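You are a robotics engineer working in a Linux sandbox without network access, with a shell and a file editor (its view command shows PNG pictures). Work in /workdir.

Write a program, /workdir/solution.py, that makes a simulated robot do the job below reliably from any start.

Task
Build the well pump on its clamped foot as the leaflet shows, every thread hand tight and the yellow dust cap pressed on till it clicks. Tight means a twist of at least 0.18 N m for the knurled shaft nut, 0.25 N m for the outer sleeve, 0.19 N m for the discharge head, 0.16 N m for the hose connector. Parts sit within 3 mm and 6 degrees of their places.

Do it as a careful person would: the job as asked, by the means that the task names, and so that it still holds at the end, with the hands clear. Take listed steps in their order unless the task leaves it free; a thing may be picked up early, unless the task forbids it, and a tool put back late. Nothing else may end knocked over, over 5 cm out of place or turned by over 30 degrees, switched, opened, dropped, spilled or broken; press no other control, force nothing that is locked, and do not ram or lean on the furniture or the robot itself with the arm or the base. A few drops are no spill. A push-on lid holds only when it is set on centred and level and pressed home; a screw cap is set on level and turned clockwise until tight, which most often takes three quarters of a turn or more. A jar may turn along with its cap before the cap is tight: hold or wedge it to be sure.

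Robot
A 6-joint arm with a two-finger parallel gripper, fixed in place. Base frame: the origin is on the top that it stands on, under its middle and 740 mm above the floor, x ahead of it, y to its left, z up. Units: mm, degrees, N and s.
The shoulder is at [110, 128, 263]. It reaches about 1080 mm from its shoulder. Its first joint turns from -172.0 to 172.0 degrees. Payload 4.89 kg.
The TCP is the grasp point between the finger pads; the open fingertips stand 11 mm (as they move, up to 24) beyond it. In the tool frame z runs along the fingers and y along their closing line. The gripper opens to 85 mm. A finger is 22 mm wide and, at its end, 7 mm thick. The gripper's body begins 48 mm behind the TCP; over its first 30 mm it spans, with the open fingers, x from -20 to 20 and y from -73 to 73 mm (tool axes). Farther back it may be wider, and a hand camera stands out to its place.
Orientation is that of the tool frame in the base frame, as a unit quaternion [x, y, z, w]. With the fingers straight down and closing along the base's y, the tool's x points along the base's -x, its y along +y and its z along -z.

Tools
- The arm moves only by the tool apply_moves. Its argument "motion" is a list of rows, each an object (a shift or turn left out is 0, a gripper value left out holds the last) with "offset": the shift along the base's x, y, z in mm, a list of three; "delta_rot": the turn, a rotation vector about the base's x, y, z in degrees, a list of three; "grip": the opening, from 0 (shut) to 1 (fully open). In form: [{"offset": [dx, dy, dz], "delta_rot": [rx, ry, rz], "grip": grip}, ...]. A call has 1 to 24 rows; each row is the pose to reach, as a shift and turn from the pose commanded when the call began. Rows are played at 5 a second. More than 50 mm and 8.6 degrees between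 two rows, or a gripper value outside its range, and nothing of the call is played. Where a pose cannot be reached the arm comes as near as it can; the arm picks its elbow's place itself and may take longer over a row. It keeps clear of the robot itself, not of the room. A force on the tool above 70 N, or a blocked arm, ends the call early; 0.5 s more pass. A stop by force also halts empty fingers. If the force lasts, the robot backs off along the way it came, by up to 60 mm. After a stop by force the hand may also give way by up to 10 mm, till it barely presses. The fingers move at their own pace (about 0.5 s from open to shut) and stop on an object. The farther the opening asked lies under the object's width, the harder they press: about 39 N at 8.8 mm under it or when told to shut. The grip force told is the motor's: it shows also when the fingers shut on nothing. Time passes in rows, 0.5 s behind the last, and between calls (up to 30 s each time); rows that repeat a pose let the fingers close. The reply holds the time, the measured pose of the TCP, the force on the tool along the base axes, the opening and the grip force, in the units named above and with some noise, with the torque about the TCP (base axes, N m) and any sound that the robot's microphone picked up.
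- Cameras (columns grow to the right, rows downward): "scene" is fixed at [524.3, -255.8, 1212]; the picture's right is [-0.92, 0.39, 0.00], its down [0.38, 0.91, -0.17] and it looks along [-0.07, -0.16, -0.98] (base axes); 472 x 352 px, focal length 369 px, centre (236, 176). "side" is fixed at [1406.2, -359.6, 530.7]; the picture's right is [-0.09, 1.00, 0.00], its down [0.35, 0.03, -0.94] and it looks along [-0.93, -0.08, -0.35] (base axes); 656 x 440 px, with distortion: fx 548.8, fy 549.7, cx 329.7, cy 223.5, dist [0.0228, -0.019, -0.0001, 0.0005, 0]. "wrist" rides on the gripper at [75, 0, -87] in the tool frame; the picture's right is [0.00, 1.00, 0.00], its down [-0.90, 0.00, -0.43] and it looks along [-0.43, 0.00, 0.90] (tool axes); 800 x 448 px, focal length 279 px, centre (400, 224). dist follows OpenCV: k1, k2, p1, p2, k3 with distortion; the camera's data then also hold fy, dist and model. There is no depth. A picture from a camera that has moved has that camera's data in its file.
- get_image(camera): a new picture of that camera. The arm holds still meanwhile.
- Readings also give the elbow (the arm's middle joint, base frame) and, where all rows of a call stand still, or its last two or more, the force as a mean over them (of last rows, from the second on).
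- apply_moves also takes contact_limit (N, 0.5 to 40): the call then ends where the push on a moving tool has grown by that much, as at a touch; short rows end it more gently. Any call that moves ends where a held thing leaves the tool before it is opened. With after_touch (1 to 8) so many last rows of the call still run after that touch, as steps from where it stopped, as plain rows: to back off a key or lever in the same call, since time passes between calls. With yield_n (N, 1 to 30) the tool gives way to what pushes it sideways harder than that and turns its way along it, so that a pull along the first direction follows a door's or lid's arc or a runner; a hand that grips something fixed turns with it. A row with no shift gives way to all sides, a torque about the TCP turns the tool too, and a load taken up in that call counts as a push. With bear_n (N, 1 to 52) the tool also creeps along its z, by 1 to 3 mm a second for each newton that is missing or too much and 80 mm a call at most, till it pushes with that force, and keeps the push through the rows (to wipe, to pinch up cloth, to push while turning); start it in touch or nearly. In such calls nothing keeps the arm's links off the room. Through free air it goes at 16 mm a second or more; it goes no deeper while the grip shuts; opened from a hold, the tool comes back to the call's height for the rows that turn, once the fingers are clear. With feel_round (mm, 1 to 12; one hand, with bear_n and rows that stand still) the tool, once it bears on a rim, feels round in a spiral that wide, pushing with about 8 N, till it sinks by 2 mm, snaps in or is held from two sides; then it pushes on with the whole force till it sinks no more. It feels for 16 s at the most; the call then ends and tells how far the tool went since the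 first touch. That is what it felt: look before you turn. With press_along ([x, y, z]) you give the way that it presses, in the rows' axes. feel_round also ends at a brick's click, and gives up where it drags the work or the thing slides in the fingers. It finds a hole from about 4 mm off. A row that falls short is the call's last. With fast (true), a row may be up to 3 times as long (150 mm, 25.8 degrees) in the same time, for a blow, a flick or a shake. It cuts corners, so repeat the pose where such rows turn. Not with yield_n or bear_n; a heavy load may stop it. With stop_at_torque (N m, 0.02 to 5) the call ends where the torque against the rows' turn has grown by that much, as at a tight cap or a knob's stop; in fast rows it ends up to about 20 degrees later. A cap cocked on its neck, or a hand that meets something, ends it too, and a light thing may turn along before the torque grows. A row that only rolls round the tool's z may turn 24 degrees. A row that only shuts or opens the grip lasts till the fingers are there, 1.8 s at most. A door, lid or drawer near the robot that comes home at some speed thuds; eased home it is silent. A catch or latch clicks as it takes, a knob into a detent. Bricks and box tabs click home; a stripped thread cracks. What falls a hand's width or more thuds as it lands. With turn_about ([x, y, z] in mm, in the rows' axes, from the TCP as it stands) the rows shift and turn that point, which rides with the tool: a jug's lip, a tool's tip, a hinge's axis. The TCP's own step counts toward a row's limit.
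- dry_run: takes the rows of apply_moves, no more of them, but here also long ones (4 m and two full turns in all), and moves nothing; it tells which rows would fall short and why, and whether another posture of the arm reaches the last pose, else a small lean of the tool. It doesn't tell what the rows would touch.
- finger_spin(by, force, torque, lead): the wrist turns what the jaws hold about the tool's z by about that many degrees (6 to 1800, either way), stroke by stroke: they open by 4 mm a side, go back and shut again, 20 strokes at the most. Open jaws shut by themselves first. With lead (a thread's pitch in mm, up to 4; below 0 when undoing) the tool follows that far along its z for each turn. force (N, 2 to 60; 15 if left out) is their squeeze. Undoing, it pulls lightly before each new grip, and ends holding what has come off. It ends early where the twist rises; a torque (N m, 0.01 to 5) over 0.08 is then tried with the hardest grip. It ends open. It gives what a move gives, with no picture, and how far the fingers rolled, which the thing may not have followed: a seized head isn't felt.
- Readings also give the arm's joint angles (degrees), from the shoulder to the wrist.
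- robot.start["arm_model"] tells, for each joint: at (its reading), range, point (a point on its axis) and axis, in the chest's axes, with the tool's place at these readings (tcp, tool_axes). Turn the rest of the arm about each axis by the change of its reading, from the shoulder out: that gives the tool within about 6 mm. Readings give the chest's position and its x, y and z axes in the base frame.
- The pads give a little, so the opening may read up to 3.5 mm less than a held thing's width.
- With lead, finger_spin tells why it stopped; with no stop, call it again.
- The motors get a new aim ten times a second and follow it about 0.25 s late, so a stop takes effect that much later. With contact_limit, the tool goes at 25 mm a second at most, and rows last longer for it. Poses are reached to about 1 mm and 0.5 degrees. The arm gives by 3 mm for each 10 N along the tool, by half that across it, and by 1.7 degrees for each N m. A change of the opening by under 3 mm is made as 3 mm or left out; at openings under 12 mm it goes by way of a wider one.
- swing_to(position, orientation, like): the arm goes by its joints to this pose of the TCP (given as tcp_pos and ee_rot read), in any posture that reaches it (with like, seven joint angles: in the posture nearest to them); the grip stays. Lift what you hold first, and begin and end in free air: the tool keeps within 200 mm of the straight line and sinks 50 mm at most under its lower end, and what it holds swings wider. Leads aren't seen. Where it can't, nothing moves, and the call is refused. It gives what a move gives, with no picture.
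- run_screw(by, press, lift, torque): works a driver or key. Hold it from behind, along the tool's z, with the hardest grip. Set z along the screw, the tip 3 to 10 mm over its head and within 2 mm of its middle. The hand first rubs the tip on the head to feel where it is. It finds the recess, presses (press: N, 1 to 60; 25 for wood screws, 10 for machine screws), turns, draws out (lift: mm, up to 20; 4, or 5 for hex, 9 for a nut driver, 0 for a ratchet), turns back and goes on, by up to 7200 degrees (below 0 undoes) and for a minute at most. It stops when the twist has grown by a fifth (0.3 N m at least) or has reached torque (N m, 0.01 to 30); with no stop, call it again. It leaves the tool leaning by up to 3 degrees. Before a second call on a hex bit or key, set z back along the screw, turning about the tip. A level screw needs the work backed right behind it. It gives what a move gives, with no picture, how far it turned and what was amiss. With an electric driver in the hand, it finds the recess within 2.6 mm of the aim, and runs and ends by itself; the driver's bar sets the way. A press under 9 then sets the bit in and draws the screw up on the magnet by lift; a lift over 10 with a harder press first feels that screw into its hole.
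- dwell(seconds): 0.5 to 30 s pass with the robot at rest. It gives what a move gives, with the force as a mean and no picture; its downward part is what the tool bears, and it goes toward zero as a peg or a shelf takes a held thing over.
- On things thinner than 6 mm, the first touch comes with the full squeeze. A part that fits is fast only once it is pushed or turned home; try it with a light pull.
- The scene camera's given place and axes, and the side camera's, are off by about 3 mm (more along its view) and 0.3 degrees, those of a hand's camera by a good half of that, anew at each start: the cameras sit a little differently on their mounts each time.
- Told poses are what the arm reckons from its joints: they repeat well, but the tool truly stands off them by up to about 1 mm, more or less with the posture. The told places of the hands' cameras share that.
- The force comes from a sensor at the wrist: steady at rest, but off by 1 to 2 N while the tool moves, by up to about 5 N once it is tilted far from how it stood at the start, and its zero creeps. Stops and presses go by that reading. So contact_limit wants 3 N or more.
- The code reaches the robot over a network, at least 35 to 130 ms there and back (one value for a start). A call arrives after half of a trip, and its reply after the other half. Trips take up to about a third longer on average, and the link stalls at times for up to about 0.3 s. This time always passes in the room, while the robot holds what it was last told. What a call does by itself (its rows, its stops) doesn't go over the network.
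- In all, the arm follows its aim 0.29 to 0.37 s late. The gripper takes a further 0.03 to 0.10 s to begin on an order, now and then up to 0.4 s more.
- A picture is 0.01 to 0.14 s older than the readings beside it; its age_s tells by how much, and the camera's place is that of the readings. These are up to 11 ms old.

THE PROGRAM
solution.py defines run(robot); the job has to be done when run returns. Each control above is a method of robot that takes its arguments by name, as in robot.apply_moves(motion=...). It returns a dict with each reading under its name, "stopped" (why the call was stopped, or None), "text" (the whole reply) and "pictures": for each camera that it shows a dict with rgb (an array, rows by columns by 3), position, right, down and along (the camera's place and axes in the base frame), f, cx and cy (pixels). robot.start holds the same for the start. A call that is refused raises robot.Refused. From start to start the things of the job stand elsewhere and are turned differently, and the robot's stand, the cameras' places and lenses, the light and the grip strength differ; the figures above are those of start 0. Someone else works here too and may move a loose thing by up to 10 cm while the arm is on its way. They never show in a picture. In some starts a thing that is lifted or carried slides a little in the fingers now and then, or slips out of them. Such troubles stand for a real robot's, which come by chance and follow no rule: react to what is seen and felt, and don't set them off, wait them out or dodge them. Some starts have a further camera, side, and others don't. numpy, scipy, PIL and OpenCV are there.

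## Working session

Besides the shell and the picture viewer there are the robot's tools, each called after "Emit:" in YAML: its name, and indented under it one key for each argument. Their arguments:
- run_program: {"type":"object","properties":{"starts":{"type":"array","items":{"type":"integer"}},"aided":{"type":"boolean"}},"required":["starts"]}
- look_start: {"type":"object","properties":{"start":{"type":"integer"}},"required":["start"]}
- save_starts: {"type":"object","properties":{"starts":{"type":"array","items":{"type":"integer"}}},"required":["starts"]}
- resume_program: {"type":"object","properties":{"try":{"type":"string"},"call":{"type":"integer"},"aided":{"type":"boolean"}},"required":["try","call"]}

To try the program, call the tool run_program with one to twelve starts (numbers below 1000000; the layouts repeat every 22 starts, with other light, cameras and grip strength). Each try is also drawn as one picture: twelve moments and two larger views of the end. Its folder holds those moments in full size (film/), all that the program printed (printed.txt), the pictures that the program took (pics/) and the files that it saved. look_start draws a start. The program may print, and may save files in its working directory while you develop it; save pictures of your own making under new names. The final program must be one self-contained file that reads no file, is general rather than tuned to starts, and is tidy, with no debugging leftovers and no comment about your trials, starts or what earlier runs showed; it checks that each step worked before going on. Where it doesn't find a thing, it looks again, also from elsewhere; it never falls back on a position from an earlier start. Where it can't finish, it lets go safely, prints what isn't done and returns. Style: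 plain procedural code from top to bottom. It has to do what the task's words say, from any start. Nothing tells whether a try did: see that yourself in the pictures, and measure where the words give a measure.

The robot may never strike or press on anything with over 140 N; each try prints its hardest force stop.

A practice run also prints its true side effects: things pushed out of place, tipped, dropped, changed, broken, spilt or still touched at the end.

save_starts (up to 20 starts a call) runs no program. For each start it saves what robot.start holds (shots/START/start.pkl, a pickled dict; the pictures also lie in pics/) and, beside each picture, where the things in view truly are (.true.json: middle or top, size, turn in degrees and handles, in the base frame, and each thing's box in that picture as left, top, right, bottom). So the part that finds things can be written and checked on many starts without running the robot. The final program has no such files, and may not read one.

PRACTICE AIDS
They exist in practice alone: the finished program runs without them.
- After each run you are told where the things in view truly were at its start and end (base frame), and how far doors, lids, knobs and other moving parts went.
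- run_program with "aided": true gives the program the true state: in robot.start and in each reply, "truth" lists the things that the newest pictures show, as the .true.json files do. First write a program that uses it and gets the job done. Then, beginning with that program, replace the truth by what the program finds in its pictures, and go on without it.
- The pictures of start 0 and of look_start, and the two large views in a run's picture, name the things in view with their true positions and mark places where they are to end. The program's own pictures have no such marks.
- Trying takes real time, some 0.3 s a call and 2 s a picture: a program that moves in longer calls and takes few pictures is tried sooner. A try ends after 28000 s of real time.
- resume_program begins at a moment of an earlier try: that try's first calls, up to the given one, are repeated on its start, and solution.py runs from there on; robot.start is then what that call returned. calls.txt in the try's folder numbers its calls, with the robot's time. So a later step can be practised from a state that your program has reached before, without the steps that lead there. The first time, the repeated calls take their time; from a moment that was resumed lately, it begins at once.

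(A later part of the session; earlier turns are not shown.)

Emit:
run_program:
  starts: [166,172,140,141,142,143,145,146,147,148,149,151]

```text
start 166: the program ran to its end; ended at 1737 s after 718 calls; force stops 0; side effects: none; picture: runs/043_start166/film.png
truly, at the start (base frame, mm): strainer ring middle [120.0, -292.0, 11.0], turned -65.0 degrees; stage impeller middle [30.0, -464.0, 5.0], turned 179.0 degrees; diffuser bowl middle [202.0, -463.0, 10.0], turned -75.0 degrees; stage impeller middle [212.0, -709.0, 5.0], turned -65.0 degrees; diffuser bowl middle [186.0, -784.0, 10.0], turned 177.0 degrees; stage impeller middle [-52.0, -684.0, 5.0], turned -71.0 degrees; diffuser bowl middle [174.0, -577.0, 10.0], turned -83.0 degrees; stage impeller middle [-2.0, -857.0, 5.0], turned -46.0 degrees; diffuser bowl middle [304.0, -694.0, 10.0], turned -83.0 degrees; bearing spider middle [18.0, -737.0, 6.0], turned 173.0 degrees; shaft bush middle [123.0, -710.0, 9.0], turned 97.0 degrees; valve poppet middle [291.0, -207.0, 17.0], turned 134.0 degrees; knurled shaft nut middle [136.0, -486.0, 5.0], turned 158.0 degrees; outer sleeve middle [-70.0, -364.0, 30.0], turned -168.0 degrees; discharge head middle [273.0, -335.0, 18.0], turned -154.0 degrees; hose connector middle [3.0, -541.0, 16.0], turned -167.0 degrees
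truly, at the end (base frame, mm): strainer ring middle [100.0, -411.0, 33.0], turned -93.0 degrees; stage impeller middle [100.0, -410.0, 62.0], turned 90.0 degrees; diffuser bowl middle [99.0, -410.0, 64.0], turned 63.0 degrees; stage impeller middle [100.0, -410.0, 96.0], turned -87.0 degrees; diffuser bowl middle [100.0, -411.0, 115.0], turned 164.0 degrees; stage impeller middle [100.0, -410.0, 79.0], turned -30.0 degrees; diffuser bowl middle [100.0, -411.0, 81.0], turned -81.0 degrees; stage impeller middle [100.0, -410.0, 113.0], turned -147.0 degrees; diffuser bowl middle [100.0, -411.0, 98.0], turned -112.0 degrees; bearing spider middle [100.0, -411.0, 128.0], turned 179.0 degrees; shaft bush middle [100.0, -411.0, 134.0], turned 99.0 degrees; valve poppet middle [100.0, -409.0, 190.0], turned 106.0 degrees; knurled shaft nut middle [100.0, -410.0, 147.0], turned 93.0 degrees; outer sleeve middle [100.0, -410.0, 106.0], turned 24.0 degrees; discharge head middle [100.0, -410.0, 176.0], turned -176.0 degrees; hose connector middle [100.0, -410.0, 208.0], turned -51.0 degrees

start 172: the program ran to its end; ended at 1424 s after 617 calls; force stops 0; side effects: none; picture: runs/043_start172/film.png
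truly, at the start (base frame, mm): strainer ring middle [392.0, -541.0, 11.0], turned 104.0 degrees; stage impeller middle [238.0, -586.0, 5.0], turned 103.0 degrees; diffuser bowl middle [447.0, -425.0, 10.0], turned -72.0 degrees; stage impeller middle [557.0, -493.0, 5.0], turned 11.0 degrees; diffuser bowl middle [498.0, -813.0, 10.0], turned 71.0 degrees; stage impeller middle [376.0, -338.0, 5.0], turned 120.0 degrees; diffuser bowl middle [472.0, -621.0, 10.0], turned 129.0 degrees; stage impeller middle [624.0, -691.0, 5.0], turned -46.0 degrees; diffuser bowl middle [597.0, -566.0, 10.0], turned 80.0 degrees; bearing spider middle [222.0, -478.0, 6.0], turned -6.0 degrees; shaft bush middle [507.0, -694.0, 9.0], turned 34.0 degrees; valve poppet middle [365.0, -404.0, 17.0], turned -29.0 degrees; knurled shaft nut middle [89.0, -292.0, 5.0], turned -120.0 degrees; outer sleeve middle [202.0, -370.0, 30.0], turned -133.0 degrees; discharge head middle [217.0, -229.0, 18.0], turned 15.0 degrees; hose connector middle [524.0, -374.0, 16.0], turned -64.0 degrees
truly, at the end (base frame, mm): strainer ring middle [290.0, -432.0, 33.0], turned 46.0 degrees; stage impeller middle [290.0, -431.0, 79.0], turned 139.0 degrees; diffuser bowl middle [290.0, -432.0, 64.0], turned -86.0 degrees; stage impeller middle [290.0, -432.0, 96.0], turned 17.0 degrees; diffuser bowl middle [290.0, -431.0, 115.0], turned -48.0 degrees; stage impeller middle [290.0, -432.0, 62.0], turned 136.0 degrees; diffuser bowl middle [290.0, -432.0, 81.0], turned 117.0 degrees; stage impeller middle [290.0, -432.0, 113.0], turned 15.0 degrees; diffuser bowl middle [290.0, -432.0, 98.0], turned 66.0 degrees; bearing spider middle [290.0, -431.0, 128.0], turned 39.0 degrees; shaft bush middle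 [290.0, -431.0, 134.0], turned 48.0 degrees; valve poppet middle [290.0, -432.0, 190.0], turned 3.0 degrees; knurled shaft nut middle [290.0, -431.0, 147.0], turned -138.0 degrees; outer sleeve middle [290.0, -431.0, 106.0], turned 54.0 degrees; discharge head middle [290.0, -431.0, 176.0], turned 10.0 degrees; hose connector middle [290.0, -431.0, 208.0], turned 22.0 degrees

start 140: the program ran to its end; ended at 1577 s after 706 calls; force stops 0; side effects: none; picture: runs/043_start140/film.png
truly, at the start (base frame, mm): strainer ring middle [413.0, -353.0, 11.0], turned -44.0 degrees; stage impeller middle [338.0, -105.0, 5.0], turned -32.0 degrees; diffuser bowl middle [511.0, -216.0, 10.0], turned -21.0 degrees; stage impeller middle [647.0, -558.0, 5.0], turned 103.0 degrees; diffuser bowl middle [755.0, -577.0, 10.0], turned 87.0 degrees; stage impeller middle [532.0, -118.0, 5.0], turned 72.0 degrees; diffuser bowl middle [675.0, -382.0, 10.0], turned 12.0 degrees; stage impeller middle [735.0, -305.0, 5.0], turned 165.0 degrees; diffuser bowl middle [783.0, -365.0, 10.0], turned -50.0 degrees; bearing spider middle [653.0, -227.0, 6.0], turned 167.0 degrees; shaft bush middle [540.0, -409.0, 9.0], turned -125.0 degrees; valve poppet middle [451.0, -74.0, 17.0], turned 125.0 degrees; knurled shaft nut middle [545.0, -38.0, 5.0], turned -112.0 degrees; outer sleeve middle [292.0, 183.0, 30.0], turned 71.0 degrees; discharge head middle [405.0, 10.0, 18.0], turned -143.0 degrees; hose connector middle [304.0, -230.0, 16.0], turned -41.0 degrees
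truly, at the end (base frame, mm): strainer ring middle [432.0, -149.0, 33.0], turned -28.0 degrees; stage impeller middle [431.0, -149.0, 62.0], turned 15.0 degrees; diffuser bowl middle [431.0, -149.0, 64.0], turned -21.0 degrees; stage impeller middle [432.0, -149.0, 113.0], turned 135.0 degrees; diffuser bowl middle [432.0, -148.0, 115.0], turned 177.0 degrees; stage impeller middle [431.0, -149.0, 79.0], turned 14.0 degrees; diffuser bowl middle [432.0, -149.0, 81.0], turned 12.0 degrees; stage impeller middle [431.0, -148.0, 96.0], turned 135.0 degrees; diffuser bowl middle [432.0, -149.0, 98.0], turned -26.0 degrees; bearing spider middle [431.0, -148.0, 128.0], turned 163.0 degrees; shaft bush middle [432.0, -148.0, 134.0], turned -110.0 degrees; valve poppet middle [430.0, -148.0, 190.0], turned 50.0 degrees; knurled shaft nut middle [431.0, -148.0, 147.0], turned 175.0 degrees; outer sleeve middle [431.0, -148.0, 106.0], turned 163.0 degrees; discharge head middle [431.0, -148.0, 176.0], turned -156.0 degrees; hose connector middle [431.0, -148.0, 208.0], turned -68.0 degrees

start 141: the program ran to its end; ended at 1344 s after 556 calls; force stops 0; side effects: none; picture: runs/043_start141/film.png
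truly, at the start (base frame, mm): strainer ring middle [393.0, 41.0, 11.0], turned -103.0 degrees; stage impeller middle [566.0, -330.0, 5.0], turned 85.0 degrees; diffuser bowl middle [695.0, -92.0, 10.0], turned -65.0 degrees; stage impeller middle [860.0, -17.0, 5.0], turned 100.0 degrees; diffuser bowl middle [719.0, -295.0, 10.0], turned -48.0 degrees; stage impeller middle [569.0, -114.0, 5.0], turned 111.0 degrees; diffuser bowl middle [546.0, 17.0, 10.0], turned 142.0 degrees; stage impeller middle [694.0, -211.0, 5.0], turned 132.0 degrees; diffuser bowl middle [581.0, -220.0, 10.0], turned -78.0 degrees; bearing spider middle [407.0, -285.0, 6.0], turned -90.0 degrees; shaft bush middle [799.0, -40.0, 9.0], turned -35.0 degrees; valve poppet middle [234.0, -183.0, 17.0], turned -35.0 degrees; knurled shaft nut middle [237.0, -258.0, 5.0], turned 78.0 degrees; outer sleeve middle [235.0, -24.0, 30.0], turned 44.0 degrees; discharge head middle [389.0, -72.0, 18.0], turned 18.0 degrees; hose connector middle [344.0, -232.0, 16.0], turned 76.0 degrees
truly, at the end (base frame, mm): strainer ring middle [460.0, -149.0, 33.0], turned -116.0 degrees; stage impeller middle [460.0, -150.0, 79.0], turned 122.0 degrees; diffuser bowl middle [460.0, -150.0, 98.0], turned -80.0 degrees; stage impeller middle [460.0, -150.0, 113.0], turned 61.0 degrees; diffuser bowl middle [460.0, -150.0, 115.0], turned -63.0 degrees; stage impeller middle [460.0, -150.0, 62.0], turned 123.0 degrees; diffuser bowl middle [461.0, -150.0, 81.0], turned 113.0 degrees; stage impeller middle [460.0, -150.0, 96.0], turned 121.0 degrees; diffuser bowl middle [461.0, -150.0, 64.0], turned -77.0 degrees; bearing spider middle [460.0, -150.0, 128.0], turned -78.0 degrees; shaft bush middle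 [460.0, -150.0, 134.0], turned -69.0 degrees; valve poppet middle [460.0, -150.0, 190.0], turned -29.0 degrees; knurled shaft nut middle [460.0, -150.0, 147.0], turned 119.0 degrees; outer sleeve middle [460.0, -150.0, 106.0], turned 134.0 degrees; discharge head middle [460.0, -150.0, 176.0], turned 51.0 degrees; hose connector middle [460.0, -150.0, 208.0], turned 49.0 degrees

start 142: the program ran to its end; ended at 1309 s after 532 calls; force stops 0; side effects: none; picture: runs/043_start142/film.png
truly, at the start (base frame, mm): strainer ring middle [300.0, -240.0, 11.0], turned 35.0 degrees; stage impeller middle [691.0, -217.0, 5.0], turned -23.0 degrees; diffuser bowl middle [398.0, -267.0, 10.0], turned -51.0 degrees; stage impeller middle [631.0, -448.0, 5.0], turned 8.0 degrees; diffuser bowl middle [578.0, -297.0, 10.0], turned 64.0 degrees; stage impeller middle [611.0, -45.0, 5.0], turned -116.0 degrees; diffuser bowl middle [752.0, -369.0, 10.0], turned -55.0 degrees; stage impeller middle [633.0, -552.0, 5.0], turned -12.0 degrees; diffuser bowl middle [857.0, -304.0, 10.0], turned -1.0 degrees; bearing spider middle [777.0, -469.0, 6.0], turned 37.0 degrees; shaft bush middle [564.0, -378.0, 9.0], turned -86.0 degrees; valve poppet middle [453.0, -10.0, 17.0], turned -177.0 degrees; knurled shaft nut middle [513.0, -209.0, 5.0], turned 51.0 degrees; outer sleeve middle [282.0, 134.0, 30.0], turned 179.0 degrees; discharge head middle [502.0, 69.0, 18.0], turned 77.0 degrees; hose connector middle [557.0, -175.0, 16.0], turned 150.0 degrees
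truly, at the end (base frame, mm): strainer ring middle [431.0, -149.0, 33.0], turned 65.0 degrees; stage impeller middle [432.0, -149.0, 79.0], turned -46.0 degrees; diffuser bowl middle [432.0, -149.0, 64.0], turned -22.0 degrees; stage impeller middle [432.0, -148.0, 96.0], turned 14.0 degrees; diffuser bowl middle [432.0, -149.0, 81.0], turned 62.0 degrees; stage impeller middle [431.0, -149.0, 62.0], turned -165.0 degrees; diffuser bowl middle [432.0, -149.0, 98.0], turned -58.0 degrees; stage impeller middle [432.0, -149.0, 113.0], turned 13.0 degrees; diffuser bowl middle [431.0, -149.0, 115.0], turned 40.0 degrees; bearing spider middle [431.0, -148.0, 128.0], turned 89.0 degrees; shaft bush middle [431.0, -148.0, 134.0], turned -80.0 degrees; valve poppet middle [431.0, -149.0, 190.0], turned 168.0 degrees; knurled shaft nut middle [431.0, -148.0, 147.0], turned -47.0 degrees; outer sleeve middle [431.0, -148.0, 106.0], turned 172.0 degrees; discharge head middle [431.0, -148.0, 176.0], turned 51.0 degrees; hose connector middle [431.0, -148.0, 208.0], turned 92.0 degrees

start 143: the program ran to its end; ended at 1345 s after 544 calls; force stops 0; side effects: none; picture: runs/043_start143/film.png
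truly, at the start (base frame, mm): strainer ring middle [228.0, -752.0, 11.0], turned -74.0 degrees; stage impeller middle [417.0, -860.0, 5.0], turned -87.0 degrees; diffuser bowl middle [419.0, -935.0, 10.0], turned -62.0 degrees; stage impeller middle [197.0, -357.0, 5.0], turned 100.0 degrees; diffuser bowl middle [155.0, -616.0, 10.0], turned -157.0 degrees; stage impeller middle [382.0, -793.0, 5.0], turned -97.0 degrees; diffuser bowl middle [297.0, -589.0, 10.0], turned -16.0 degrees; stage impeller middle [381.0, -610.0, 5.0], turned 118.0 degrees; diffuser bowl middle [227.0, -902.0, 10.0], turned 40.0 degrees; bearing spider middle [386.0, -502.0, 6.0], turned 45.0 degrees; shaft bush middle [381.0, -730.0, 9.0], turned 58.0 degrees; valve poppet middle [392.0, -84.0, 16.0], turned -3.0 degrees; knurled shaft nut middle [265.0, -321.0, 5.0], turned -98.0 degrees; outer sleeve middle [362.0, -315.0, 29.0], turned -47.0 degrees; discharge head middle [202.0, -171.0, 17.0], turned 107.0 degrees; hose connector middle [422.0, -162.0, 16.0], turned 136.0 degrees
truly, at the end (base frame, mm): strainer ring middle [299.0, -410.0, 33.0], turned -59.0 degrees; stage impeller middle [299.0, -410.0, 113.0], turned 149.0 degrees; diffuser bowl middle [298.0, -410.0, 115.0], turned 85.0 degrees; stage impeller middle [299.0, -410.0, 62.0], turned 151.0 degrees; diffuser bowl middle [299.0, -410.0, 81.0], turned -144.0 degrees; stage impeller middle [299.0, -410.0, 96.0], turned -30.0 degrees; diffuser bowl middle [299.0, -410.0, 64.0], turned -17.0 degrees; stage impeller middle [299.0, -410.0, 79.0], turned 92.0 degrees; diffuser bowl middle [299.0, -410.0, 98.0], turned -52.0 degrees; bearing spider middle [299.0, -410.0, 128.0], turned 38.0 degrees; shaft bush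 middle [299.0, -409.0, 134.0], turned 51.0 degrees; valve poppet middle [298.0, -409.0, 190.0], turned -33.0 degrees; knurled shaft nut middle [299.0, -409.0, 147.0], turned -73.0 degrees; outer sleeve middle [299.0, -409.0, 106.0], turned 42.0 degrees; discharge head middle [299.0, -409.0, 176.0], turned 48.0 degrees; hose connector middle [299.0, -409.0, 207.0], turned -13.0 degrees

start 145: the program ran to its end; ended at 1678 s after 951 calls; force stops 0; side effects: none; picture: runs/043_start145/film.png
truly, at the start (base frame, mm): strainer ring middle [341.0, -721.0, 11.0], turned 124.0 degrees; stage impeller middle [189.0, -683.0, 5.0], turned -89.0 degrees; diffuser bowl middle [462.0, -458.0, 10.0], turned 143.0 degrees; stage impeller middle [379.0, -332.0, 5.0], turned -54.0 degrees; diffuser bowl middle [249.0, -281.0, 10.0], turned 115.0 degrees; stage impeller middle [482.0, -654.0, 5.0], turned 117.0 degrees; diffuser bowl middle [321.0, -817.0, 10.0], turned -72.0 degrees; stage impeller middle [494.0, -807.0, 5.0], turned -112.0 degrees; diffuser bowl middle [244.0, -613.0, 10.0], turned 7.0 degrees; bearing spider middle [376.0, -519.0, 6.0], turned 119.0 degrees; shaft bush middle [471.0, -528.0, 9.0], turned -44.0 degrees; valve poppet middle [343.0, -87.0, 16.0], turned 151.0 degrees; knurled shaft nut middle [150.0, -354.0, 5.0], turned -39.0 degrees; outer sleeve middle [467.0, -324.0, 29.0], turned 78.0 degrees; discharge head middle [466.0, -212.0, 17.0], turned -55.0 degrees; hose connector middle [231.0, -496.0, 16.0], turned -26.0 degrees
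truly, at the end (base frame, mm):

start 146: the program ran to its end; ended at 2074 s after 1141 calls; force stops 0; side effects: wp impeller on the floor; picture: runs/043_start146/film.png
truly, at the start (base frame, mm): strainer ring middle [261.0, -517.0, 11.0], turned 12.0 degrees; stage impeller middle [461.0, -516.0, 5.0], turned -50.0 degrees; diffuser bowl middle [319.0, -784.0, 10.0], turned 84.0 degrees; stage impeller middle [191.0, -659.0, 5.0], turned -39.0 degrees; diffuser bowl middle [367.0, -667.0, 10.0], turned -92.0 degrees; stage impeller middle [490.0, -431.0, 5.0], turned 165.0 degrees; diffuser bowl middle [191.0, -778.0, 10.0], turned 55.0 degrees; stage impeller middle [346.0, -920.0, 5.0], turned -52.0 degrees; diffuser bowl middle [371.0, -580.0, 10.0], turned 12.0 degrees; bearing spider middle [438.0, -908.0, 6.0], turned 22.0 degrees; shaft bush middle [417.0, -371.0, 9.0], turned 90.0 degrees; valve poppet middle [238.0, -384.0, 16.0], turned -88.0 degrees; knurled shaft nut middle [136.0, -492.0, 5.0], turned 63.0 degrees; outer sleeve middle [242.0, -221.0, 29.0], turned -77.0 degrees; discharge head middle [119.0, -342.0, 17.0], turned -159.0 degrees; hose connector middle [393.0, -115.0, 16.0], turned -83.0 degrees
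truly, at the end (base frame, mm): strainer ring middle [300.0, -410.0, 33.0], turned 13.0 degrees; stage impeller middle [3196.0, -2697.0, -720.0], turned 39.0 degrees; diffuser bowl middle [300.0, -410.0, 98.0], turned 130.0 degrees; stage impeller middle [300.0, -410.0, 79.0], turned -30.0 degrees; diffuser bowl middle [300.0, -411.0, 81.0], turned -92.0 degrees; stage impeller middle [300.0, -410.0, 62.0], turned 150.0 degrees; diffuser bowl middle [191.0, -778.0, 10.0], turned 55.0 degrees; stage impeller middle [300.0, -410.0, 96.0], turned 90.0 degrees; diffuser bowl middle [300.0, -410.0, 64.0], turned 13.0 degrees; bearing spider middle [438.0, -908.0, 6.0], turned 22.0 degrees; shaft bush middle [417.0, -371.0, 9.0], turned 90.0 degrees; valve poppet middle [238.0, -384.0, 16.0], turned -88.0 degrees; knurled shaft nut middle [136.0, -492.0, 5.0], turned 63.0 degrees; outer sleeve middle [242.0, -221.0, 29.0], turned -77.0 degrees; discharge head middle [119.0, -342.0, 17.0], turned -159.0 degrees; hose connector middle [393.0, -115.0, 16.0], turned -83.0 degrees

start 147: the program ran to its end; ended at 1370 s after 550 calls; force stops 1, the hardest at 70 N; side effects: none; picture: runs/043_start147/film.png
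truly, at the start (base frame, mm): strainer ring middle [502.0, -166.0, 11.0], turned 84.0 degrees; stage impeller middle [650.0, -609.0, 5.0], turned -48.0 degrees; diffuser bowl middle [637.0, -168.0, 10.0], turned 178.0 degrees; stage impeller middle [809.0, -598.0, 5.0], turned 134.0 degrees; diffuser bowl middle [637.0, -321.0, 10.0], turned 36.0 degrees; stage impeller middle [598.0, -435.0, 5.0], turned 49.0 degrees; diffuser bowl middle [573.0, -504.0, 10.0], turned -131.0 degrees; stage impeller middle [492.0, -376.0, 5.0], turned -83.0 degrees; diffuser bowl middle [681.0, -408.0, 10.0], turned -25.0 degrees; bearing spider middle [753.0, -245.0, 6.0], turned 13.0 degrees; shaft bush middle [451.0, -321.0, 9.0], turned 92.0 degrees; valve poppet middle [441.0, -84.0, 17.0], turned -70.0 degrees; knurled shaft nut middle [343.0, -320.0, 5.0], turned -148.0 degrees; outer sleeve middle [258.0, -188.0, 30.0], turned 164.0 degrees; discharge head middle [551.0, -80.0, 18.0], turned -109.0 degrees; hose connector middle [395.0, -280.0, 16.0], turned 17.0 degrees
truly, at the end (base frame, mm): strainer ring middle [431.0, -219.0, 33.0], turned 0.0 degrees; stage impeller middle [432.0, -219.0, 96.0], turned -106.0 degrees; diffuser bowl middle [432.0, -219.0, 64.0], turned 162.0 degrees; stage impeller middle [431.0, -219.0, 113.0], turned -105.0 degrees; diffuser bowl middle [431.0, -219.0, 81.0], turned 20.0 degrees; stage impeller middle [432.0, -219.0, 79.0], turned 75.0 degrees; diffuser bowl middle [431.0, -220.0, 115.0], turned -133.0 degrees; stage impeller middle [432.0, -219.0, 62.0], turned -105.0 degrees; diffuser bowl middle [431.0, -220.0, 98.0], turned -42.0 degrees; bearing spider middle [431.0, -219.0, 128.0], turned -5.0 degrees; shaft bush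 middle [431.0, -219.0, 134.0], turned 103.0 degrees; valve poppet middle [431.0, -220.0, 190.0], turned -85.0 degrees; knurled shaft nut middle [431.0, -219.0, 147.0], turned -137.0 degrees; outer sleeve middle [431.0, -219.0, 106.0], turned 96.0 degrees; discharge head middle [431.0, -219.0, 176.0], turned -132.0 degrees; hose connector middle [431.0, -219.0, 208.0], turned 95.0 degrees

start 148: the program ran to its end; ended at 1309 s after 538 calls; force stops 0; side effects: none; picture: runs/043_start148/film.png
truly, at the start (base frame, mm): strainer ring middle [389.0, -257.0, 11.0], turned -157.0 degrees; stage impeller middle [236.0, -566.0, 5.0], turned -47.0 degrees; diffuser bowl middle [424.0, -554.0, 10.0], turned 159.0 degrees; stage impeller middle [450.0, -430.0, 5.0], turned 100.0 degrees; diffuser bowl middle [192.0, -383.0, 10.0], turned -113.0 degrees; stage impeller middle [367.0, -673.0, 5.0], turned -113.0 degrees; diffuser bowl middle [194.0, -677.0, 10.0], turned 41.0 degrees; stage impeller middle [420.0, -831.0, 5.0], turned 129.0 degrees; diffuser bowl middle [272.0, -766.0, 10.0], turned -100.0 degrees; bearing spider middle [492.0, -715.0, 6.0], turned -10.0 degrees; shaft bush middle [310.0, -491.0, 9.0], turned -61.0 degrees; valve poppet middle [153.0, -239.0, 16.0], turned 0.0 degrees; knurled shaft nut middle [372.0, -147.0, 5.0], turned -6.0 degrees; outer sleeve middle [326.0, -406.0, 29.0], turned 3.0 degrees; discharge head middle [383.0, -48.0, 17.0], turned -7.0 degrees; hose connector middle [502.0, -334.0, 16.0], turned -38.0 degrees
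truly, at the end (base frame, mm): strainer ring middle [300.0, -310.0, 33.0], turned 158.0 degrees; stage impeller middle [300.0, -310.0, 79.0], turned -30.0 degrees; diffuser bowl middle [300.0, -310.0, 81.0], turned 159.0 degrees; stage impeller middle [300.0, -310.0, 62.0], turned 89.0 degrees; diffuser bowl middle [300.0, -310.0, 64.0], turned -83.0 degrees; stage impeller middle [300.0, -310.0, 96.0], turned -92.0 degrees; diffuser bowl middle [300.0, -309.0, 98.0], turned 56.0 degrees; stage impeller middle [300.0, -310.0, 113.0], turned -148.0 degrees; diffuser bowl middle [300.0, -310.0, 115.0], turned -101.0 degrees; bearing spider middle [300.0, -310.0, 128.0], turned 35.0 degrees; shaft bush middle [300.0, -310.0, 133.0], turned -45.0 degrees; valve poppet middle [300.0, -310.0, 190.0], turned 60.0 degrees; knurled shaft nut middle [300.0, -310.0, 147.0], turned -71.0 degrees; outer sleeve middle [300.0, -310.0, 106.0], turned 52.0 degrees; discharge head middle [300.0, -310.0, 176.0], turned -46.0 degrees; hose connector middle [300.0, -310.0, 207.0], turned -42.0 degrees

start 149: the program ran to its end; ended at 1435 s after 648 calls; force stops 0; side effects: none; picture: runs/043_start149/film.png
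truly, at the start (base frame, mm): strainer ring middle [617.0, -153.0, 11.0], turned 143.0 degrees; stage impeller middle [384.0, 72.0, 5.0], turned 8.0 degrees; diffuser bowl middle [604.0, -10.0, 10.0], turned -20.0 degrees; stage impeller middle [899.0, -226.0, 5.0], turned 11.0 degrees; diffuser bowl middle [462.0, 78.0, 10.0], turned 102.0 degrees; stage impeller middle [934.0, -34.0, 5.0], turned 82.0 degrees; diffuser bowl middle [818.0, -224.0, 10.0], turned -175.0 degrees; stage impeller middle [755.0, -103.0, 5.0], turned 3.0 degrees; diffuser bowl middle [704.0, 44.0, 10.0], turned 81.0 degrees; bearing spider middle [847.0, -51.0, 6.0], turned -78.0 degrees; shaft bush middle [1022.0, -29.0, 9.0], turned 3.0 degrees; valve poppet middle [532.0, -31.0, 17.0], turned -128.0 degrees; knurled shaft nut middle [418.0, -185.0, 5.0], turned 100.0 degrees; outer sleeve middle [416.0, -84.0, 30.0], turned 85.0 degrees; discharge head middle [269.0, -23.0, 18.0], turned 9.0 degrees; hose connector middle [300.0, -165.0, 16.0], turned -38.0 degrees
truly, at the end (base frame, mm): strainer ring middle [510.0, -101.0, 33.0], turned 143.0 degrees; stage impeller middle [510.0, -100.0, 62.0], turned -61.0 degrees; diffuser bowl middle [510.0, -101.0, 64.0], turned -51.0 degrees; stage impeller middle [510.0, -100.0, 96.0], turned -58.0 degrees; diffuser bowl middle [510.0, -100.0, 81.0], turned 86.0 degrees; stage impeller middle [510.0, -100.0, 113.0], turned 120.0 degrees; diffuser bowl middle [511.0, -101.0, 115.0], turned -173.0 degrees; stage impeller middle [510.0, -100.0, 79.0], turned -1.0 degrees; diffuser bowl middle [510.0, -101.0, 98.0], turned 65.0 degrees; bearing spider middle [511.0, -100.0, 128.0], turned -84.0 degrees; shaft bush middle [511.0, -100.0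, 134.0], turned 89.0 degrees; valve poppet middle [511.0, -101.0, 190.0], turned -148.0 degrees; knurled shaft nut middle [510.0, -100.0, 147.0], turned 68.0 degrees; outer sleeve middle [510.0, -100.0, 106.0], turned -24.0 degrees; discharge head middle [510.0, -100.0, 176.0], turned 48.0 degrees; hose connector middle [510.0, -100.0, 208.0], turned 54.0 degrees

start 151: the program ran to its end; ended at 1275 s after 539 calls; force stops 0; side effects: none; picture: runs/043_start151/film.png
truly, at the start (base frame, mm): strainer ring middle [595.0, -532.0, 11.0], turned -159.0 degrees; stage impeller middle [333.0, -273.0, 5.0], turned 20.0 degrees; diffuser bowl middle [546.0, -324.0, 10.0], turned 97.0 degrees; stage impeller middle [834.0, -394.0, 5.0], turned -123.0 degrees; diffuser bowl middle [471.0, -132.0, 10.0], turned 176.0 degrees; stage impeller middle [641.0, -386.0, 5.0], turned -130.0 degrees; diffuser bowl middle [684.0, -623.0, 10.0], turned -24.0 degrees; stage impeller middle [720.0, -266.0, 5.0], turned 109.0 degrees; diffuser bowl middle [745.0, -357.0, 10.0], turned -12.0 degrees; bearing spider middle [550.0, -454.0, 6.0], turned -134.0 degrees; shaft bush middle [546.0, -176.0, 9.0], turned 30.0 degrees; valve poppet middle [401.0, -66.0, 17.0], turned -145.0 degrees; knurled shaft nut middle [586.0, -236.0, 5.0], turned -132.0 degrees; outer sleeve middle [543.0, -66.0, 30.0], turned -165.0 degrees; discharge head middle [209.0, -245.0, 18.0], turned 171.0 degrees; hose connector middle [363.0, -125.0, 16.0], turned -153.0 degrees
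truly, at the end (base frame, mm): strainer ring middle [431.0, -219.0, 33.0], turned -145.0 degrees; stage impeller middle [432.0, -220.0, 62.0], turned -45.0 degrees; diffuser bowl middle [432.0, -219.0, 81.0], turned 96.0 degrees; stage impeller middle [432.0, -220.0, 113.0], turned -45.0 degrees; diffuser bowl middle [432.0, -219.0, 64.0], turned 56.0 degrees; stage impeller middle [431.0, -220.0, 79.0], turned -165.0 degrees; diffuser bowl middle [431.0, -219.0, 115.0], turned -100.0 degrees; stage impeller middle [432.0, -219.0, 96.0], turned 75.0 degrees; diffuser bowl middle [432.0, -219.0, 98.0], turned -28.0 degrees; bearing spider middle [431.0, -219.0, 128.0], turned -136.0 degrees; shaft bush middle [432.0, -219.0, 134.0], turned 12.0 degrees; valve poppet middle [432.0, -220.0, 190.0], turned -131.0 degrees; knurled shaft nut middle [431.0, -219.0, 147.0], turned -151.0 degrees; outer sleeve middle [431.0, -219.0, 106.0], turned 70.0 degrees; discharge head middle [431.0, -219.0, 176.0], turned 129.0 degrees; hose connector middle [431.0, -219.0, 208.0], turned -11.0 degrees
```

```bash
cd /workdir && ./sm 043; ./pr 043_start145 170 | tail -70
```

```text
043_start140: retries 4 lost bowl spider connector  early  | The pump is built.
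043_start141: retries 1 lost  early  | The pump is built.
043_start142: retries 0 lost  early  | The pump is built.
043_start143: retries 0 lost  early  | The pump is built.
043_start145: retries 10 lost bush  early  | Stopped: the shaft bush couldn't be fitted. Not fitted: shaft bush, kn
043_start146: retries 12 lost impeller  early  | Stopped: the stage impeller couldn't be fitted. Not fitted: stage impe
043_start147: retries 0 lost  early connector  | The pump is built.
043_start148: retries 0 lost  early poppet sleeve  | The pump is built.
043_start149: retries 3 lost head connector  early sleeve  | The pump is built.
043_start151: retries 0 lost  early  | The pump is built.
043_start166: retries 3 lost spider  early sleeve connector connector cap connector  | The pump is built.
043_start172: retries 1 lost  early sleeve  | The pump is built.
EXAMINED shaft bush [ 332.83 -457.67   10.97] tilt 170.15 low 0.06 match 0.68 3
PICK [ 339.64 -463.76   31.31] 320.0 -25.0 -12.94
  picking shaft bush [ 332.06 -456.34   19.84]
   bad grip t 526.1 [340.8, -464.6, 33.6] F [1.3, 2.4, 7.9] g 12.5 1.2  
RETRY
7 hea 1.00/-1 pop 0.97/-1 nut 0.97/-1 cap 0.94/-1 sle 0.93/-1 bus 0.91/-1 con 0.83/-1
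EXAMINED shaft bush [ 332.72 -457.7    11.19] tilt 168.55 low -0.01 match 0.68 3
PICK [ 342.28 -466.19   34.45] 320.0 -30.0 -19.66
  picking shaft bush [ 331.86 -456.14   20.01]
   bad grip t 607.4 [341.8, -466.5, 34.5] F [-1.3, 0.6, -0.2] g 12.0 0.1  
RETRY
7 hea 1.00/-1 pop 0.97/-1 nut 0.97/-1 cap 0.93/-1 bus 0.93/-1 sle 0.93/-1 con 0.83/-1
EXAMINED shaft bush [ 331.22 -458.87   11.29] tilt 74.53 low -0.01 match 0.65 3
PICK [ 341.18 -472.51   30.99] 310.0 -30.0 -19.82
  picking shaft bush [ 331.55 -450.2     8.89]
    t 694.4 [342.9, -473.0, 34.0] F [-1.5, 0.3, 0.1] g 6.8 0.1 the held thing left the tool 
   bad grip t 694.4 [342.9, -473.0, 34.0] F [-1.5, 0.3, 0.1] g 6.8 0.1 the held thing left the tool 
RETRY
7 hea 1.00/-1 pop 0.97/-1 nut 0.97/-1 cap 0.94/-1 sle 0.93/-1 bus 0.91/-1 con 0.83/-1
7 hea 1.00/-1 nut 1.00/-1 sle 0.99/-1 pop 0.98/-1 bus 0.95/-1 cap 0.95/-1 con 0.85/-1
EXAMINED shaft bush [ 333.05 -457.87    9.63] tilt 177.5 low 0.11 match 0.69 3
PICK [ 343.48 -466.82   33.89] 320.0 -35.0 -19.9
  picking shaft bush [ 333.03 -457.48   18.62]
   bad grip t 837.7 [343.5, -466.5, 34.5] F [-0.4, 0.6, -0.4] g 11.5 0.0  
RETRY
7 hea 1.00/-1 nut 0.97/-1 pop 0.97/-1 cap 0.93/-1 sle 0.93/-1 bus 0.92/-1 con 0.83/-1
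7 hea 1.00/-1 nut 1.00/-1 sle 0.99/-1 pop 0.97/-1 bus 0.96/-1 cap 0.95/-1 con 0.85/-1
EXAMINED shaft bush [ 332.48 -457.68   11.35] tilt 168.07 low 0.06 match 0.68 3
PICK [ 340.73 -464.98   34.94] 320.0 -25.0 -21.37
  picking shaft bush [ 331.46 -456.12   20.15]
   bad grip t 979.8 [341.4, -465.8, 34.9] F [-0.7, 1.0, -0.7] g 12.5 0.1  
RETRY
7 hea 1.00/-1 pop 0.97/-1 nut 0.97/-1 cap 0.93/-1 sle 0.93/-1 bus 0.93/-1 con 0.83/-1
7 hea 1.00/-1 nut 1.00/-1 sle 0.99/-1 pop 0.97/-1 bus 0.97/-1 cap 0.95/-1 con 0.85/-1
EXAMINED shaft bush [ 332.97 -457.85   11.27] tilt 168.26 low 0.02 match 0.68 3
PICK [ 341.09 -465.02   31.01] 320.0 -30.0 -9.54
  picking shaft bush [ 331.93 -456.34   20.08]
   bad grip t 1131.2 [342.1, -466.0, 33.7] F [1.9, 0.4, 7.2] g 12.5 0.8  
RETRY
7 hea 1.00/-1 pop 0.97/-1 nut 0.97/-1 cap 0.94/-1 sle 0.93/-1 bus 0.92/-1 con 0.83/-1
7 hea 1.00/-1 nut 1.00/-1 sle 0.99/-1 pop 0.97/-1 bus 0.96/-1 cap 0.95/-1 con 0.85/-1
EXAMINED shaft bush [ 332.41 -457.5    11.59] tilt 166.27 low 0.05 match 0.68 3
PICK [ 341.94 -468.81   33.82] 310.0 -35.0 -23.02
  picking shaft bush [ 331.   -455.9    20.33]
   bad grip t 1281.8 [342.2, -469.0, 34.1] F [-1.0, 0.8, -0.9] g 12.5 0.0  
RETRY
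7 hea 1.00/-1 nut 0.97/-1 pop 0.97/-1 cap 0.94/-1 sle 0.93/-1 bus 0.90/-1 con 0.83/-1
7 hea 1.00/-1 nut 1.00/-1 sle 0.99/-1 pop 0.97/-1 bus 0.95/-1 cap 0.95/-1 con 0.85/-1
EXAMINED shaft bush [ 332.96 -457.81   11.36] tilt 167.65 low 0.0 match 0.68 3
PICK [ 343.96 -467.44   33.78] 320.0 -35.0 -21.14
  picking shaft bush [ 331.91 -456.2    20.15]
   bad grip t 1424.7 [343.7, -467.6, 33.8] F [-0.7, 0.9, -1.0] g 12.5 0.1  
RETRY
7 hea 1.00/-1 nut 0.97/-1 pop 0.97/-1 cap 0.93/-1 sle 0.93/-1 bus 0.92/-1 con 0.83/-1
7 hea 1.00/-1 nut 1.00/-1 sle 0.99/-1 pop 0.97/-1 bus 0.97/-1 cap 0.95/-1 con 0.85/-1
EXAMINED shaft bush [ 332.81 -457.89   11.02] tilt 169.63 low 0.03 match 0.68 3
PICK [ 339.8  -463.91   31.29] 320.0 -25.0 -11.18
  picking shaft bush [ 331.72 -456.7    19.87]
   bad grip t 1569.7 [341.1, -464.6, 33.8] F [1.6, 1.2, 5.5] g 12.5 1.1  
RETRY
7 hea 1.00/-1 nut 0.97/-1 pop 0.97/-1 sle 0.93/-1 bus 0.93/-1 cap 0.93/-1 con 0.83/-1
7 hea 1.00/-1 nut 1.00/-1 sle 0.99/-1 pop 0.98/-1 bus 0.96/-1 cap 0.95/-1 con 0.85/-1
Traceback (most recent call last):
  File "solution.py", line 1807, in run
    carry_out(cell, cell.steps[0])
    ~~~~~~~~~^^^^^^^^^^^^^^^^^^^^^
  File "solution.py", line 1784, in carry_out
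    raise Unfinished(f"the {step.kind.name} couldn't be fitted")
<run_path>.Unfinished: the shaft bush couldn't be fitted
Stopped: the shaft bush couldn't be fitted. Not fitted: shaft bush, knurled shaft nut, outer sleeve, discharge head, valve poppet, hose connector, dust cap
```

```bash
cd /workdir && ./pr 043_start146 170 | awk '/DONE 7/{f=1} f' | head -50; grep -h '^dry' runs/043_*/printed.txt | cut -c1-170 | sed 's/\[.*\]//' | awk '{$2="";print}' | sed 's/[0-9]\+/N/g' | sort | uniq -c | sort -rn | head
```

```text
== DONE 7 t 706.3
RETRY
9 hea 0.99/-1 bus 0.98/-1 nut 0.96/-1 sle 0.95/-1 cap 0.94/-1 bow 0.93/-1 spi 0.86/-1 con 0.85/-1 pop 0.84/-1
9 bus 1.00/-1 hea 1.00/-1 nut 1.00/-1 sle 0.99/-1 spi 0.98/-1 bow 0.96/-1 cap 0.95/-1 pop 0.89/-1 con 0.85/-1
candidate 0.99 [ 262.76 -451.5     0.  ]
  ends [1.18 7.  ]
EXAMINED stage impeller [ 273.29 -452.41    5.33] tilt 0.22 low 0.0 match 0.79 4
not there stage impeller False 0.21
RETRY
9 hea 0.99/-1 bus 0.99/-1 nut 0.96/-1 sle 0.95/-1 cap 0.93/-1 bow 0.93/-1 spi 0.85/-1 con 0.85/-1 pop 0.84/-1
9 bus 1.00/-1 hea 1.00/-1 nut 1.00/-1 sle 1.00/-1 spi 0.98/-1 bow 0.96/-1 cap 0.95/-1 pop 0.89/-1 con 0.85/-1
candidate 0.99 [ 262.23 -448.58    0.  ]
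  ends [7.   1.17]
EXAMINED stage impeller [ 273.59 -452.87    5.52] tilt 0.77 low -0.0 match 0.79 4
not there stage impeller False 0.21
RETRY
9 hea 1.00/-1 bus 0.99/-1 nut 0.97/-1 sle 0.95/-1 bow 0.94/-1 cap 0.94/-1 con 0.85/-1 spi 0.85/-1 pop 0.85/-1
9 bus 1.00/-1 hea 1.00/-1 nut 1.00/-1 sle 0.99/-1 spi 0.98/-1 bow 0.96/-1 cap 0.95/-1 pop 0.90/-1 con 0.85/-1
candidate 0.99 [ 262.24 -441.36    0.  ]
  ends [7.   1.21]
EXAMINED stage impeller [ 273.03 -452.47    5.43] tilt 0.45 low 0.02 match 0.79 4
not there stage impeller False 0.21
RETRY
9 hea 1.00/-1 bus 0.99/-1 nut 0.96/-1 sle 0.95/-1 cap 0.94/-1 bow 0.93/-1 spi 0.86/-1 con 0.85/-1 pop 0.85/-1
9 hea 1.00/-1 bus 1.00/-1 nut 1.00/-1 sle 0.99/-1 spi 0.98/-1 bow 0.96/-1 cap 0.95/-1 pop 0.90/-1 con 0.85/-1
candidate 0.98 [ 262.03 -444.29    0.  ]
  ends [7.  1.2]
EXAMINED stage impeller [ 273.22 -452.38    5.4 ] tilt 0.4 low 0.01 match 0.8 4
not there stage impeller False 0.19
RETRY
9 hea 0.99/-1 bus 0.99/-1 nut 0.96/-1 sle 0.95/-1 cap 0.93/-1 bow 0.93/-1 spi 0.86/-1 con 0.85/-1 pop 0.84/-1
9 bus 1.00/-1 hea 1.00/-1 sle 1.00/-1 nut 1.00/-1 spi 0.97/-1 bow 0.97/-1 cap 0.95/-1 pop 0.90/-1 con 0.85/-1
candidate 0.99 [ 262.17 -439.98    0.  ]
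  ends [7.   1.18]
EXAMINED stage impeller [ 273.25 -452.46    5.42] tilt 0.49 low -0.0 match 0.79 4
not there stage impeller False 0.22
RETRY
9 hea 1.00/-1 bus 0.99/-1 nut 0.96/-1 sle 0.95/-1 cap 0.93/-1 bow 0.93/-1 spi 0.86/-1 pop 0.85/-1 con 0.85/-1
9 bus 1.00/-1 hea 1.00/-1 sle 1.00/-1 nut 1.00/-1 spi 0.98/-1 bow 0.96/-1 cap 0.94/-1 pop 0.90/-1 con 0.85/-1
candidate 0.99 [ 262.17 -439.98    0.  ]
  ends [7.   1.28]
EXAMINED stage impeller [ 273.1  -452.71    5.4 ] tilt 0.4 low 0.01 match 0.8 4
not there stage impeller False 0.21
RETRY
9 hea 0.99/-1 bus 0.99/-1 nut 0.96/-1 sle 0.95/-1 cap 0.93/-1 bow 0.93/-1 spi 0.86/-1 con 0.85/-1 pop 0.84/-1
9 bus 1.00/-1 hea 1.00/-1 nut 1.00/-1 sle 0.99/-1 spi 0.98/-1 bow 0.96/-1 cap 0.95/-1 pop 0.90/-1 con 0.85/-1
candidate 0.99 [ 262.42 -443.79    0.  ]
  ends [7.   1.16]
EXAMINED stage impeller [ 273.47 -452.44    5.46] tilt 0.6 low 0.01 match 0.79 4
not there stage impeller False 0.21
     25 dry  every row is in reach
```

View /workdir/runs/043_start145/film.png

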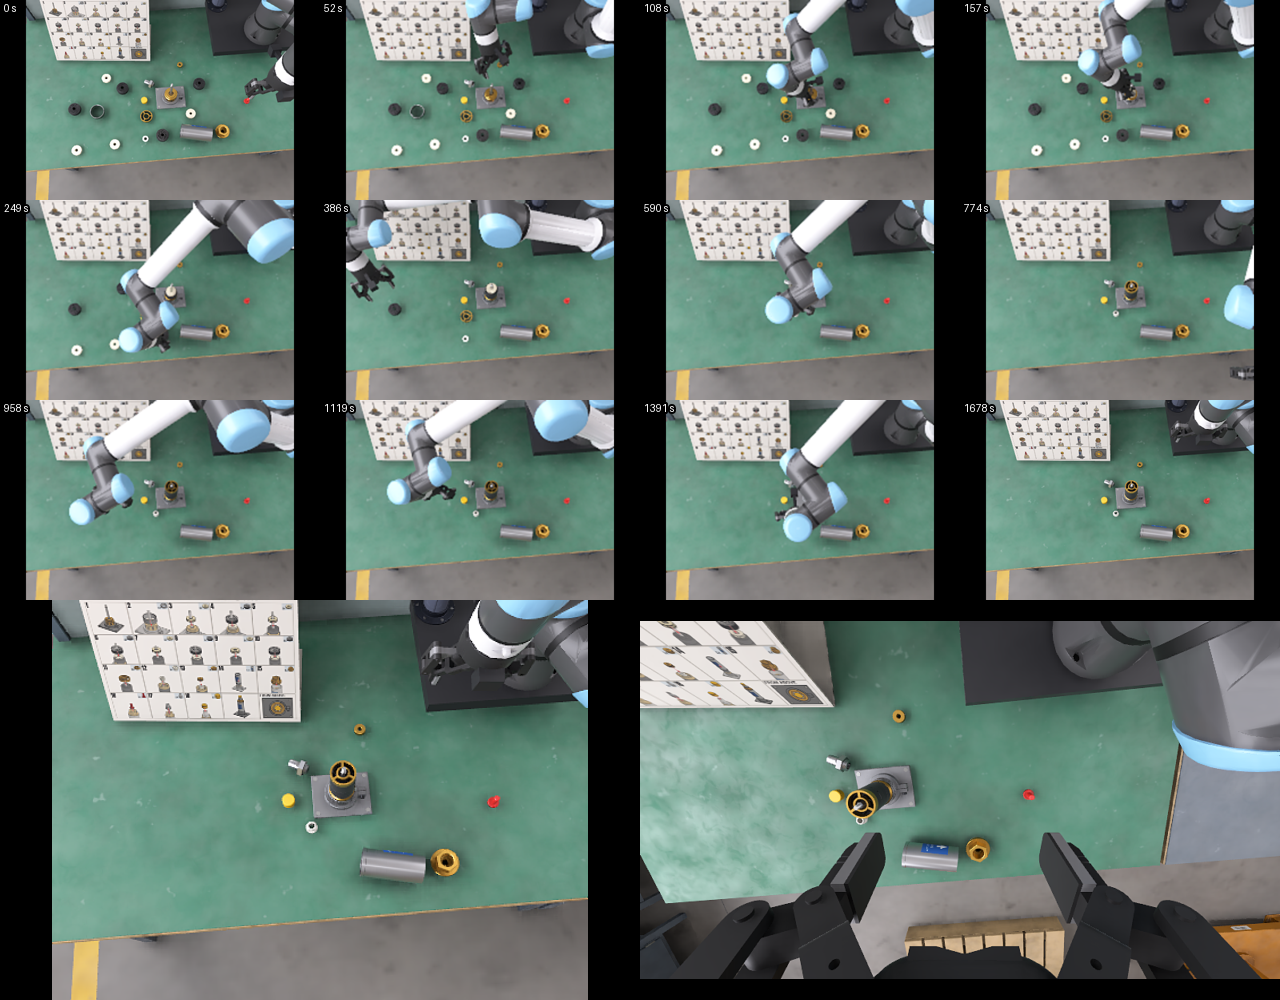

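```bash
cd /workdir && ./pr 043_start145 170 | awk '/DONE 10/{f=1} f' | head -24; ls runs/043_start145 runs/043_start145/pics | head -60; ./pr 043_start146 170 | grep -n -B12 -A8 LOST | head -60
```

```text
== DONE 10 t 431.4
rim [-0.36  3.64 -9.  ] 0.89
PICK [ 474.5  -533.77   37.13] 300.0 -25.0 19.93
  picking shaft bush [ 470.94 -527.61    0.  ]
  grip [-0.95 -0.57  0.  ] 0.99 24.0 35.8 y -0.29
    t 447.3 part [ 67.6 -64.8 168.4] F [-1.0, 1.4, -1.2] g 12.0 0.1 the held thing left the tool ['heard: thud']
RETRY
LOST shaft bush
7 hea 1.00/-1 nut 0.97/-1 pop 0.97/-1 cap 0.94/-1 sle 0.93/-1 bus 0.92/-1 con 0.83/-1
EXAMINED shaft bush [ 332.83 -457.67   10.97] tilt 170.15 low 0.06 match 0.68 3
PICK [ 339.64 -463.76   31.31] 320.0 -25.0 -12.94
  picking shaft bush [ 332.06 -456.34   19.84]
   bad grip t 526.1 [340.8, -464.6, 33.6] F [1.3, 2.4, 7.9] g 12.5 1.2  
RETRY
7 hea 1.00/-1 pop 0.97/-1 nut 0.97/-1 cap 0.94/-1 sle 0.93/-1 bus 0.91/-1 con 0.83/-1
EXAMINED shaft bush [ 332.72 -457.7    11.19] tilt 168.55 low -0.01 match 0.68 3
PICK [ 342.28 -466.19   34.45] 320.0 -30.0 -19.66
  picking shaft bush [ 331.86 -456.14   20.01]
   bad grip t 607.4 [341.8, -466.5, 34.5] F [-1.3, 0.6, -0.2] g 12.0 0.1  
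RETRY
7 hea 1.00/-1 pop 0.97/-1 nut 0.97/-1 cap 0.93/-1 bus 0.93/-1 sle 0.93/-1 con 0.83/-1
EXAMINED shaft bush [ 331.22 -458.87   11.29] tilt 74.53 low -0.01 match 0.65 3
PICK [ 341.18 -472.51   30.99] 310.0 -30.0 -19.82
  picking shaft bush [ 331.55 -450.2     8.89]
runs/043_start145:
calls.txt
film
film.png
inhand.pkl
looks.pkl
pics
printed.txt
solution.py
state01.pkl
state02.pkl
state03.pkl
state04.pkl
state05.pkl
state06.pkl
state07.pkl
state08.pkl
state09.pkl
state10.pkl

runs/043_start145/pics:
000_scene.json
000_scene.png
000_side.json
000_side.png
000_wrist.json
000_wrist.png
006_wrist.json
006_wrist.png
011_wrist.json
011_wrist.png
012_scene.json
012_scene.png
015_wrist.json
015_wrist.png
019_wrist.json
019_wrist.png
023_wrist.json
023_wrist.png
026_wrist.json
026_wrist.png
030_wrist.json
030_wrist.png
033_wrist.json
033_wrist.png
037_wrist.json
037_wrist.png
041_wrist.json
041_wrist.png
045_wrist.json
045_wrist.png
048_wrist.json
048_wrist.png
052_wrist.json
052_wrist.png
056_wrist.json
056_wrist.png
060_wrist.json
060_wrist.png
068_wrist.json
23-rim [  1.52  -1.85 -10.  ] 0.96
24-PICK [ 373.89 -586.07   26.51] 290.0 -25.0 19.93
25-  picking diffuser bowl [ 371.87 -580.53    0.  ]
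26-  grip [-0.85  0.14  0.  ] 0.92 50.3 34.9 y 0.18
27-   L6 t 230.9 part [ 0.5 -0.1 54.1] F [0.9, 0.5, 0.8] g 50.3 34.8 TOUCH 
28-== DONE 3 t 234.2
29-rim [ 1.63  1.24 -5.25] 0.96
30-PICK [ 465.21 -522.14   26.58] 300.0 -25.0 19.92
31-  picking stage impeller [ 461.9 -516.4    0. ]
32-  grip [-0.73 -0.59  0.  ] 0.86 39.6 34.7 y 0.06
33-    t 249.4 part [ 44.5 -46.8 190.5] F [1.0, 0.2, -0.6] g 28.4 0.1 the held thing left the tool ['heard: thud']
34-RETRY
35:LOST stage impeller
36-    t 250.8 [344.7, -464.3, 218.0] F [0.8, 0.1, -0.6] g 54.4 0.0  ['heard: thud, thud']
37-13 hea 1.00/-1 bus 0.99/-1 nut 0.96/-1 sle 0.95/-1 imp 0.95/-1 bow 0.94/-1 imp 0.94/-1 bow 0.94/-1 cap 0.92/-1 bow 0.92/-1 spi 0.86/-1 pop 0.85/-1 con 0.85/-1
38-13 bus 1.00/-1 hea 1.00/-1 nut 0.99/-1 sle 0.99/-1 imp 0.99/-1 bow 0.99/-1 spi 0.98/-1 bow 0.98/-1 imp 0.97/-1 bow 0.96/-1 cap 0.95/-1 pop 0.90/-1 con 0.85/-1
39-  ends [7.   0.44]
40-EXAMINED stage impeller [ 191.06 -660.4     5.26] tilt 0.03 low 0.0 match 0.9 4
41-rim [ 0.18  0.37 -5.25] 0.92
42-PICK [ 191.24 -666.65   26.58] 270.0 -25.0 20.0
43-  picking stage impeller [ 191.24 -660.02    0.  ]
```

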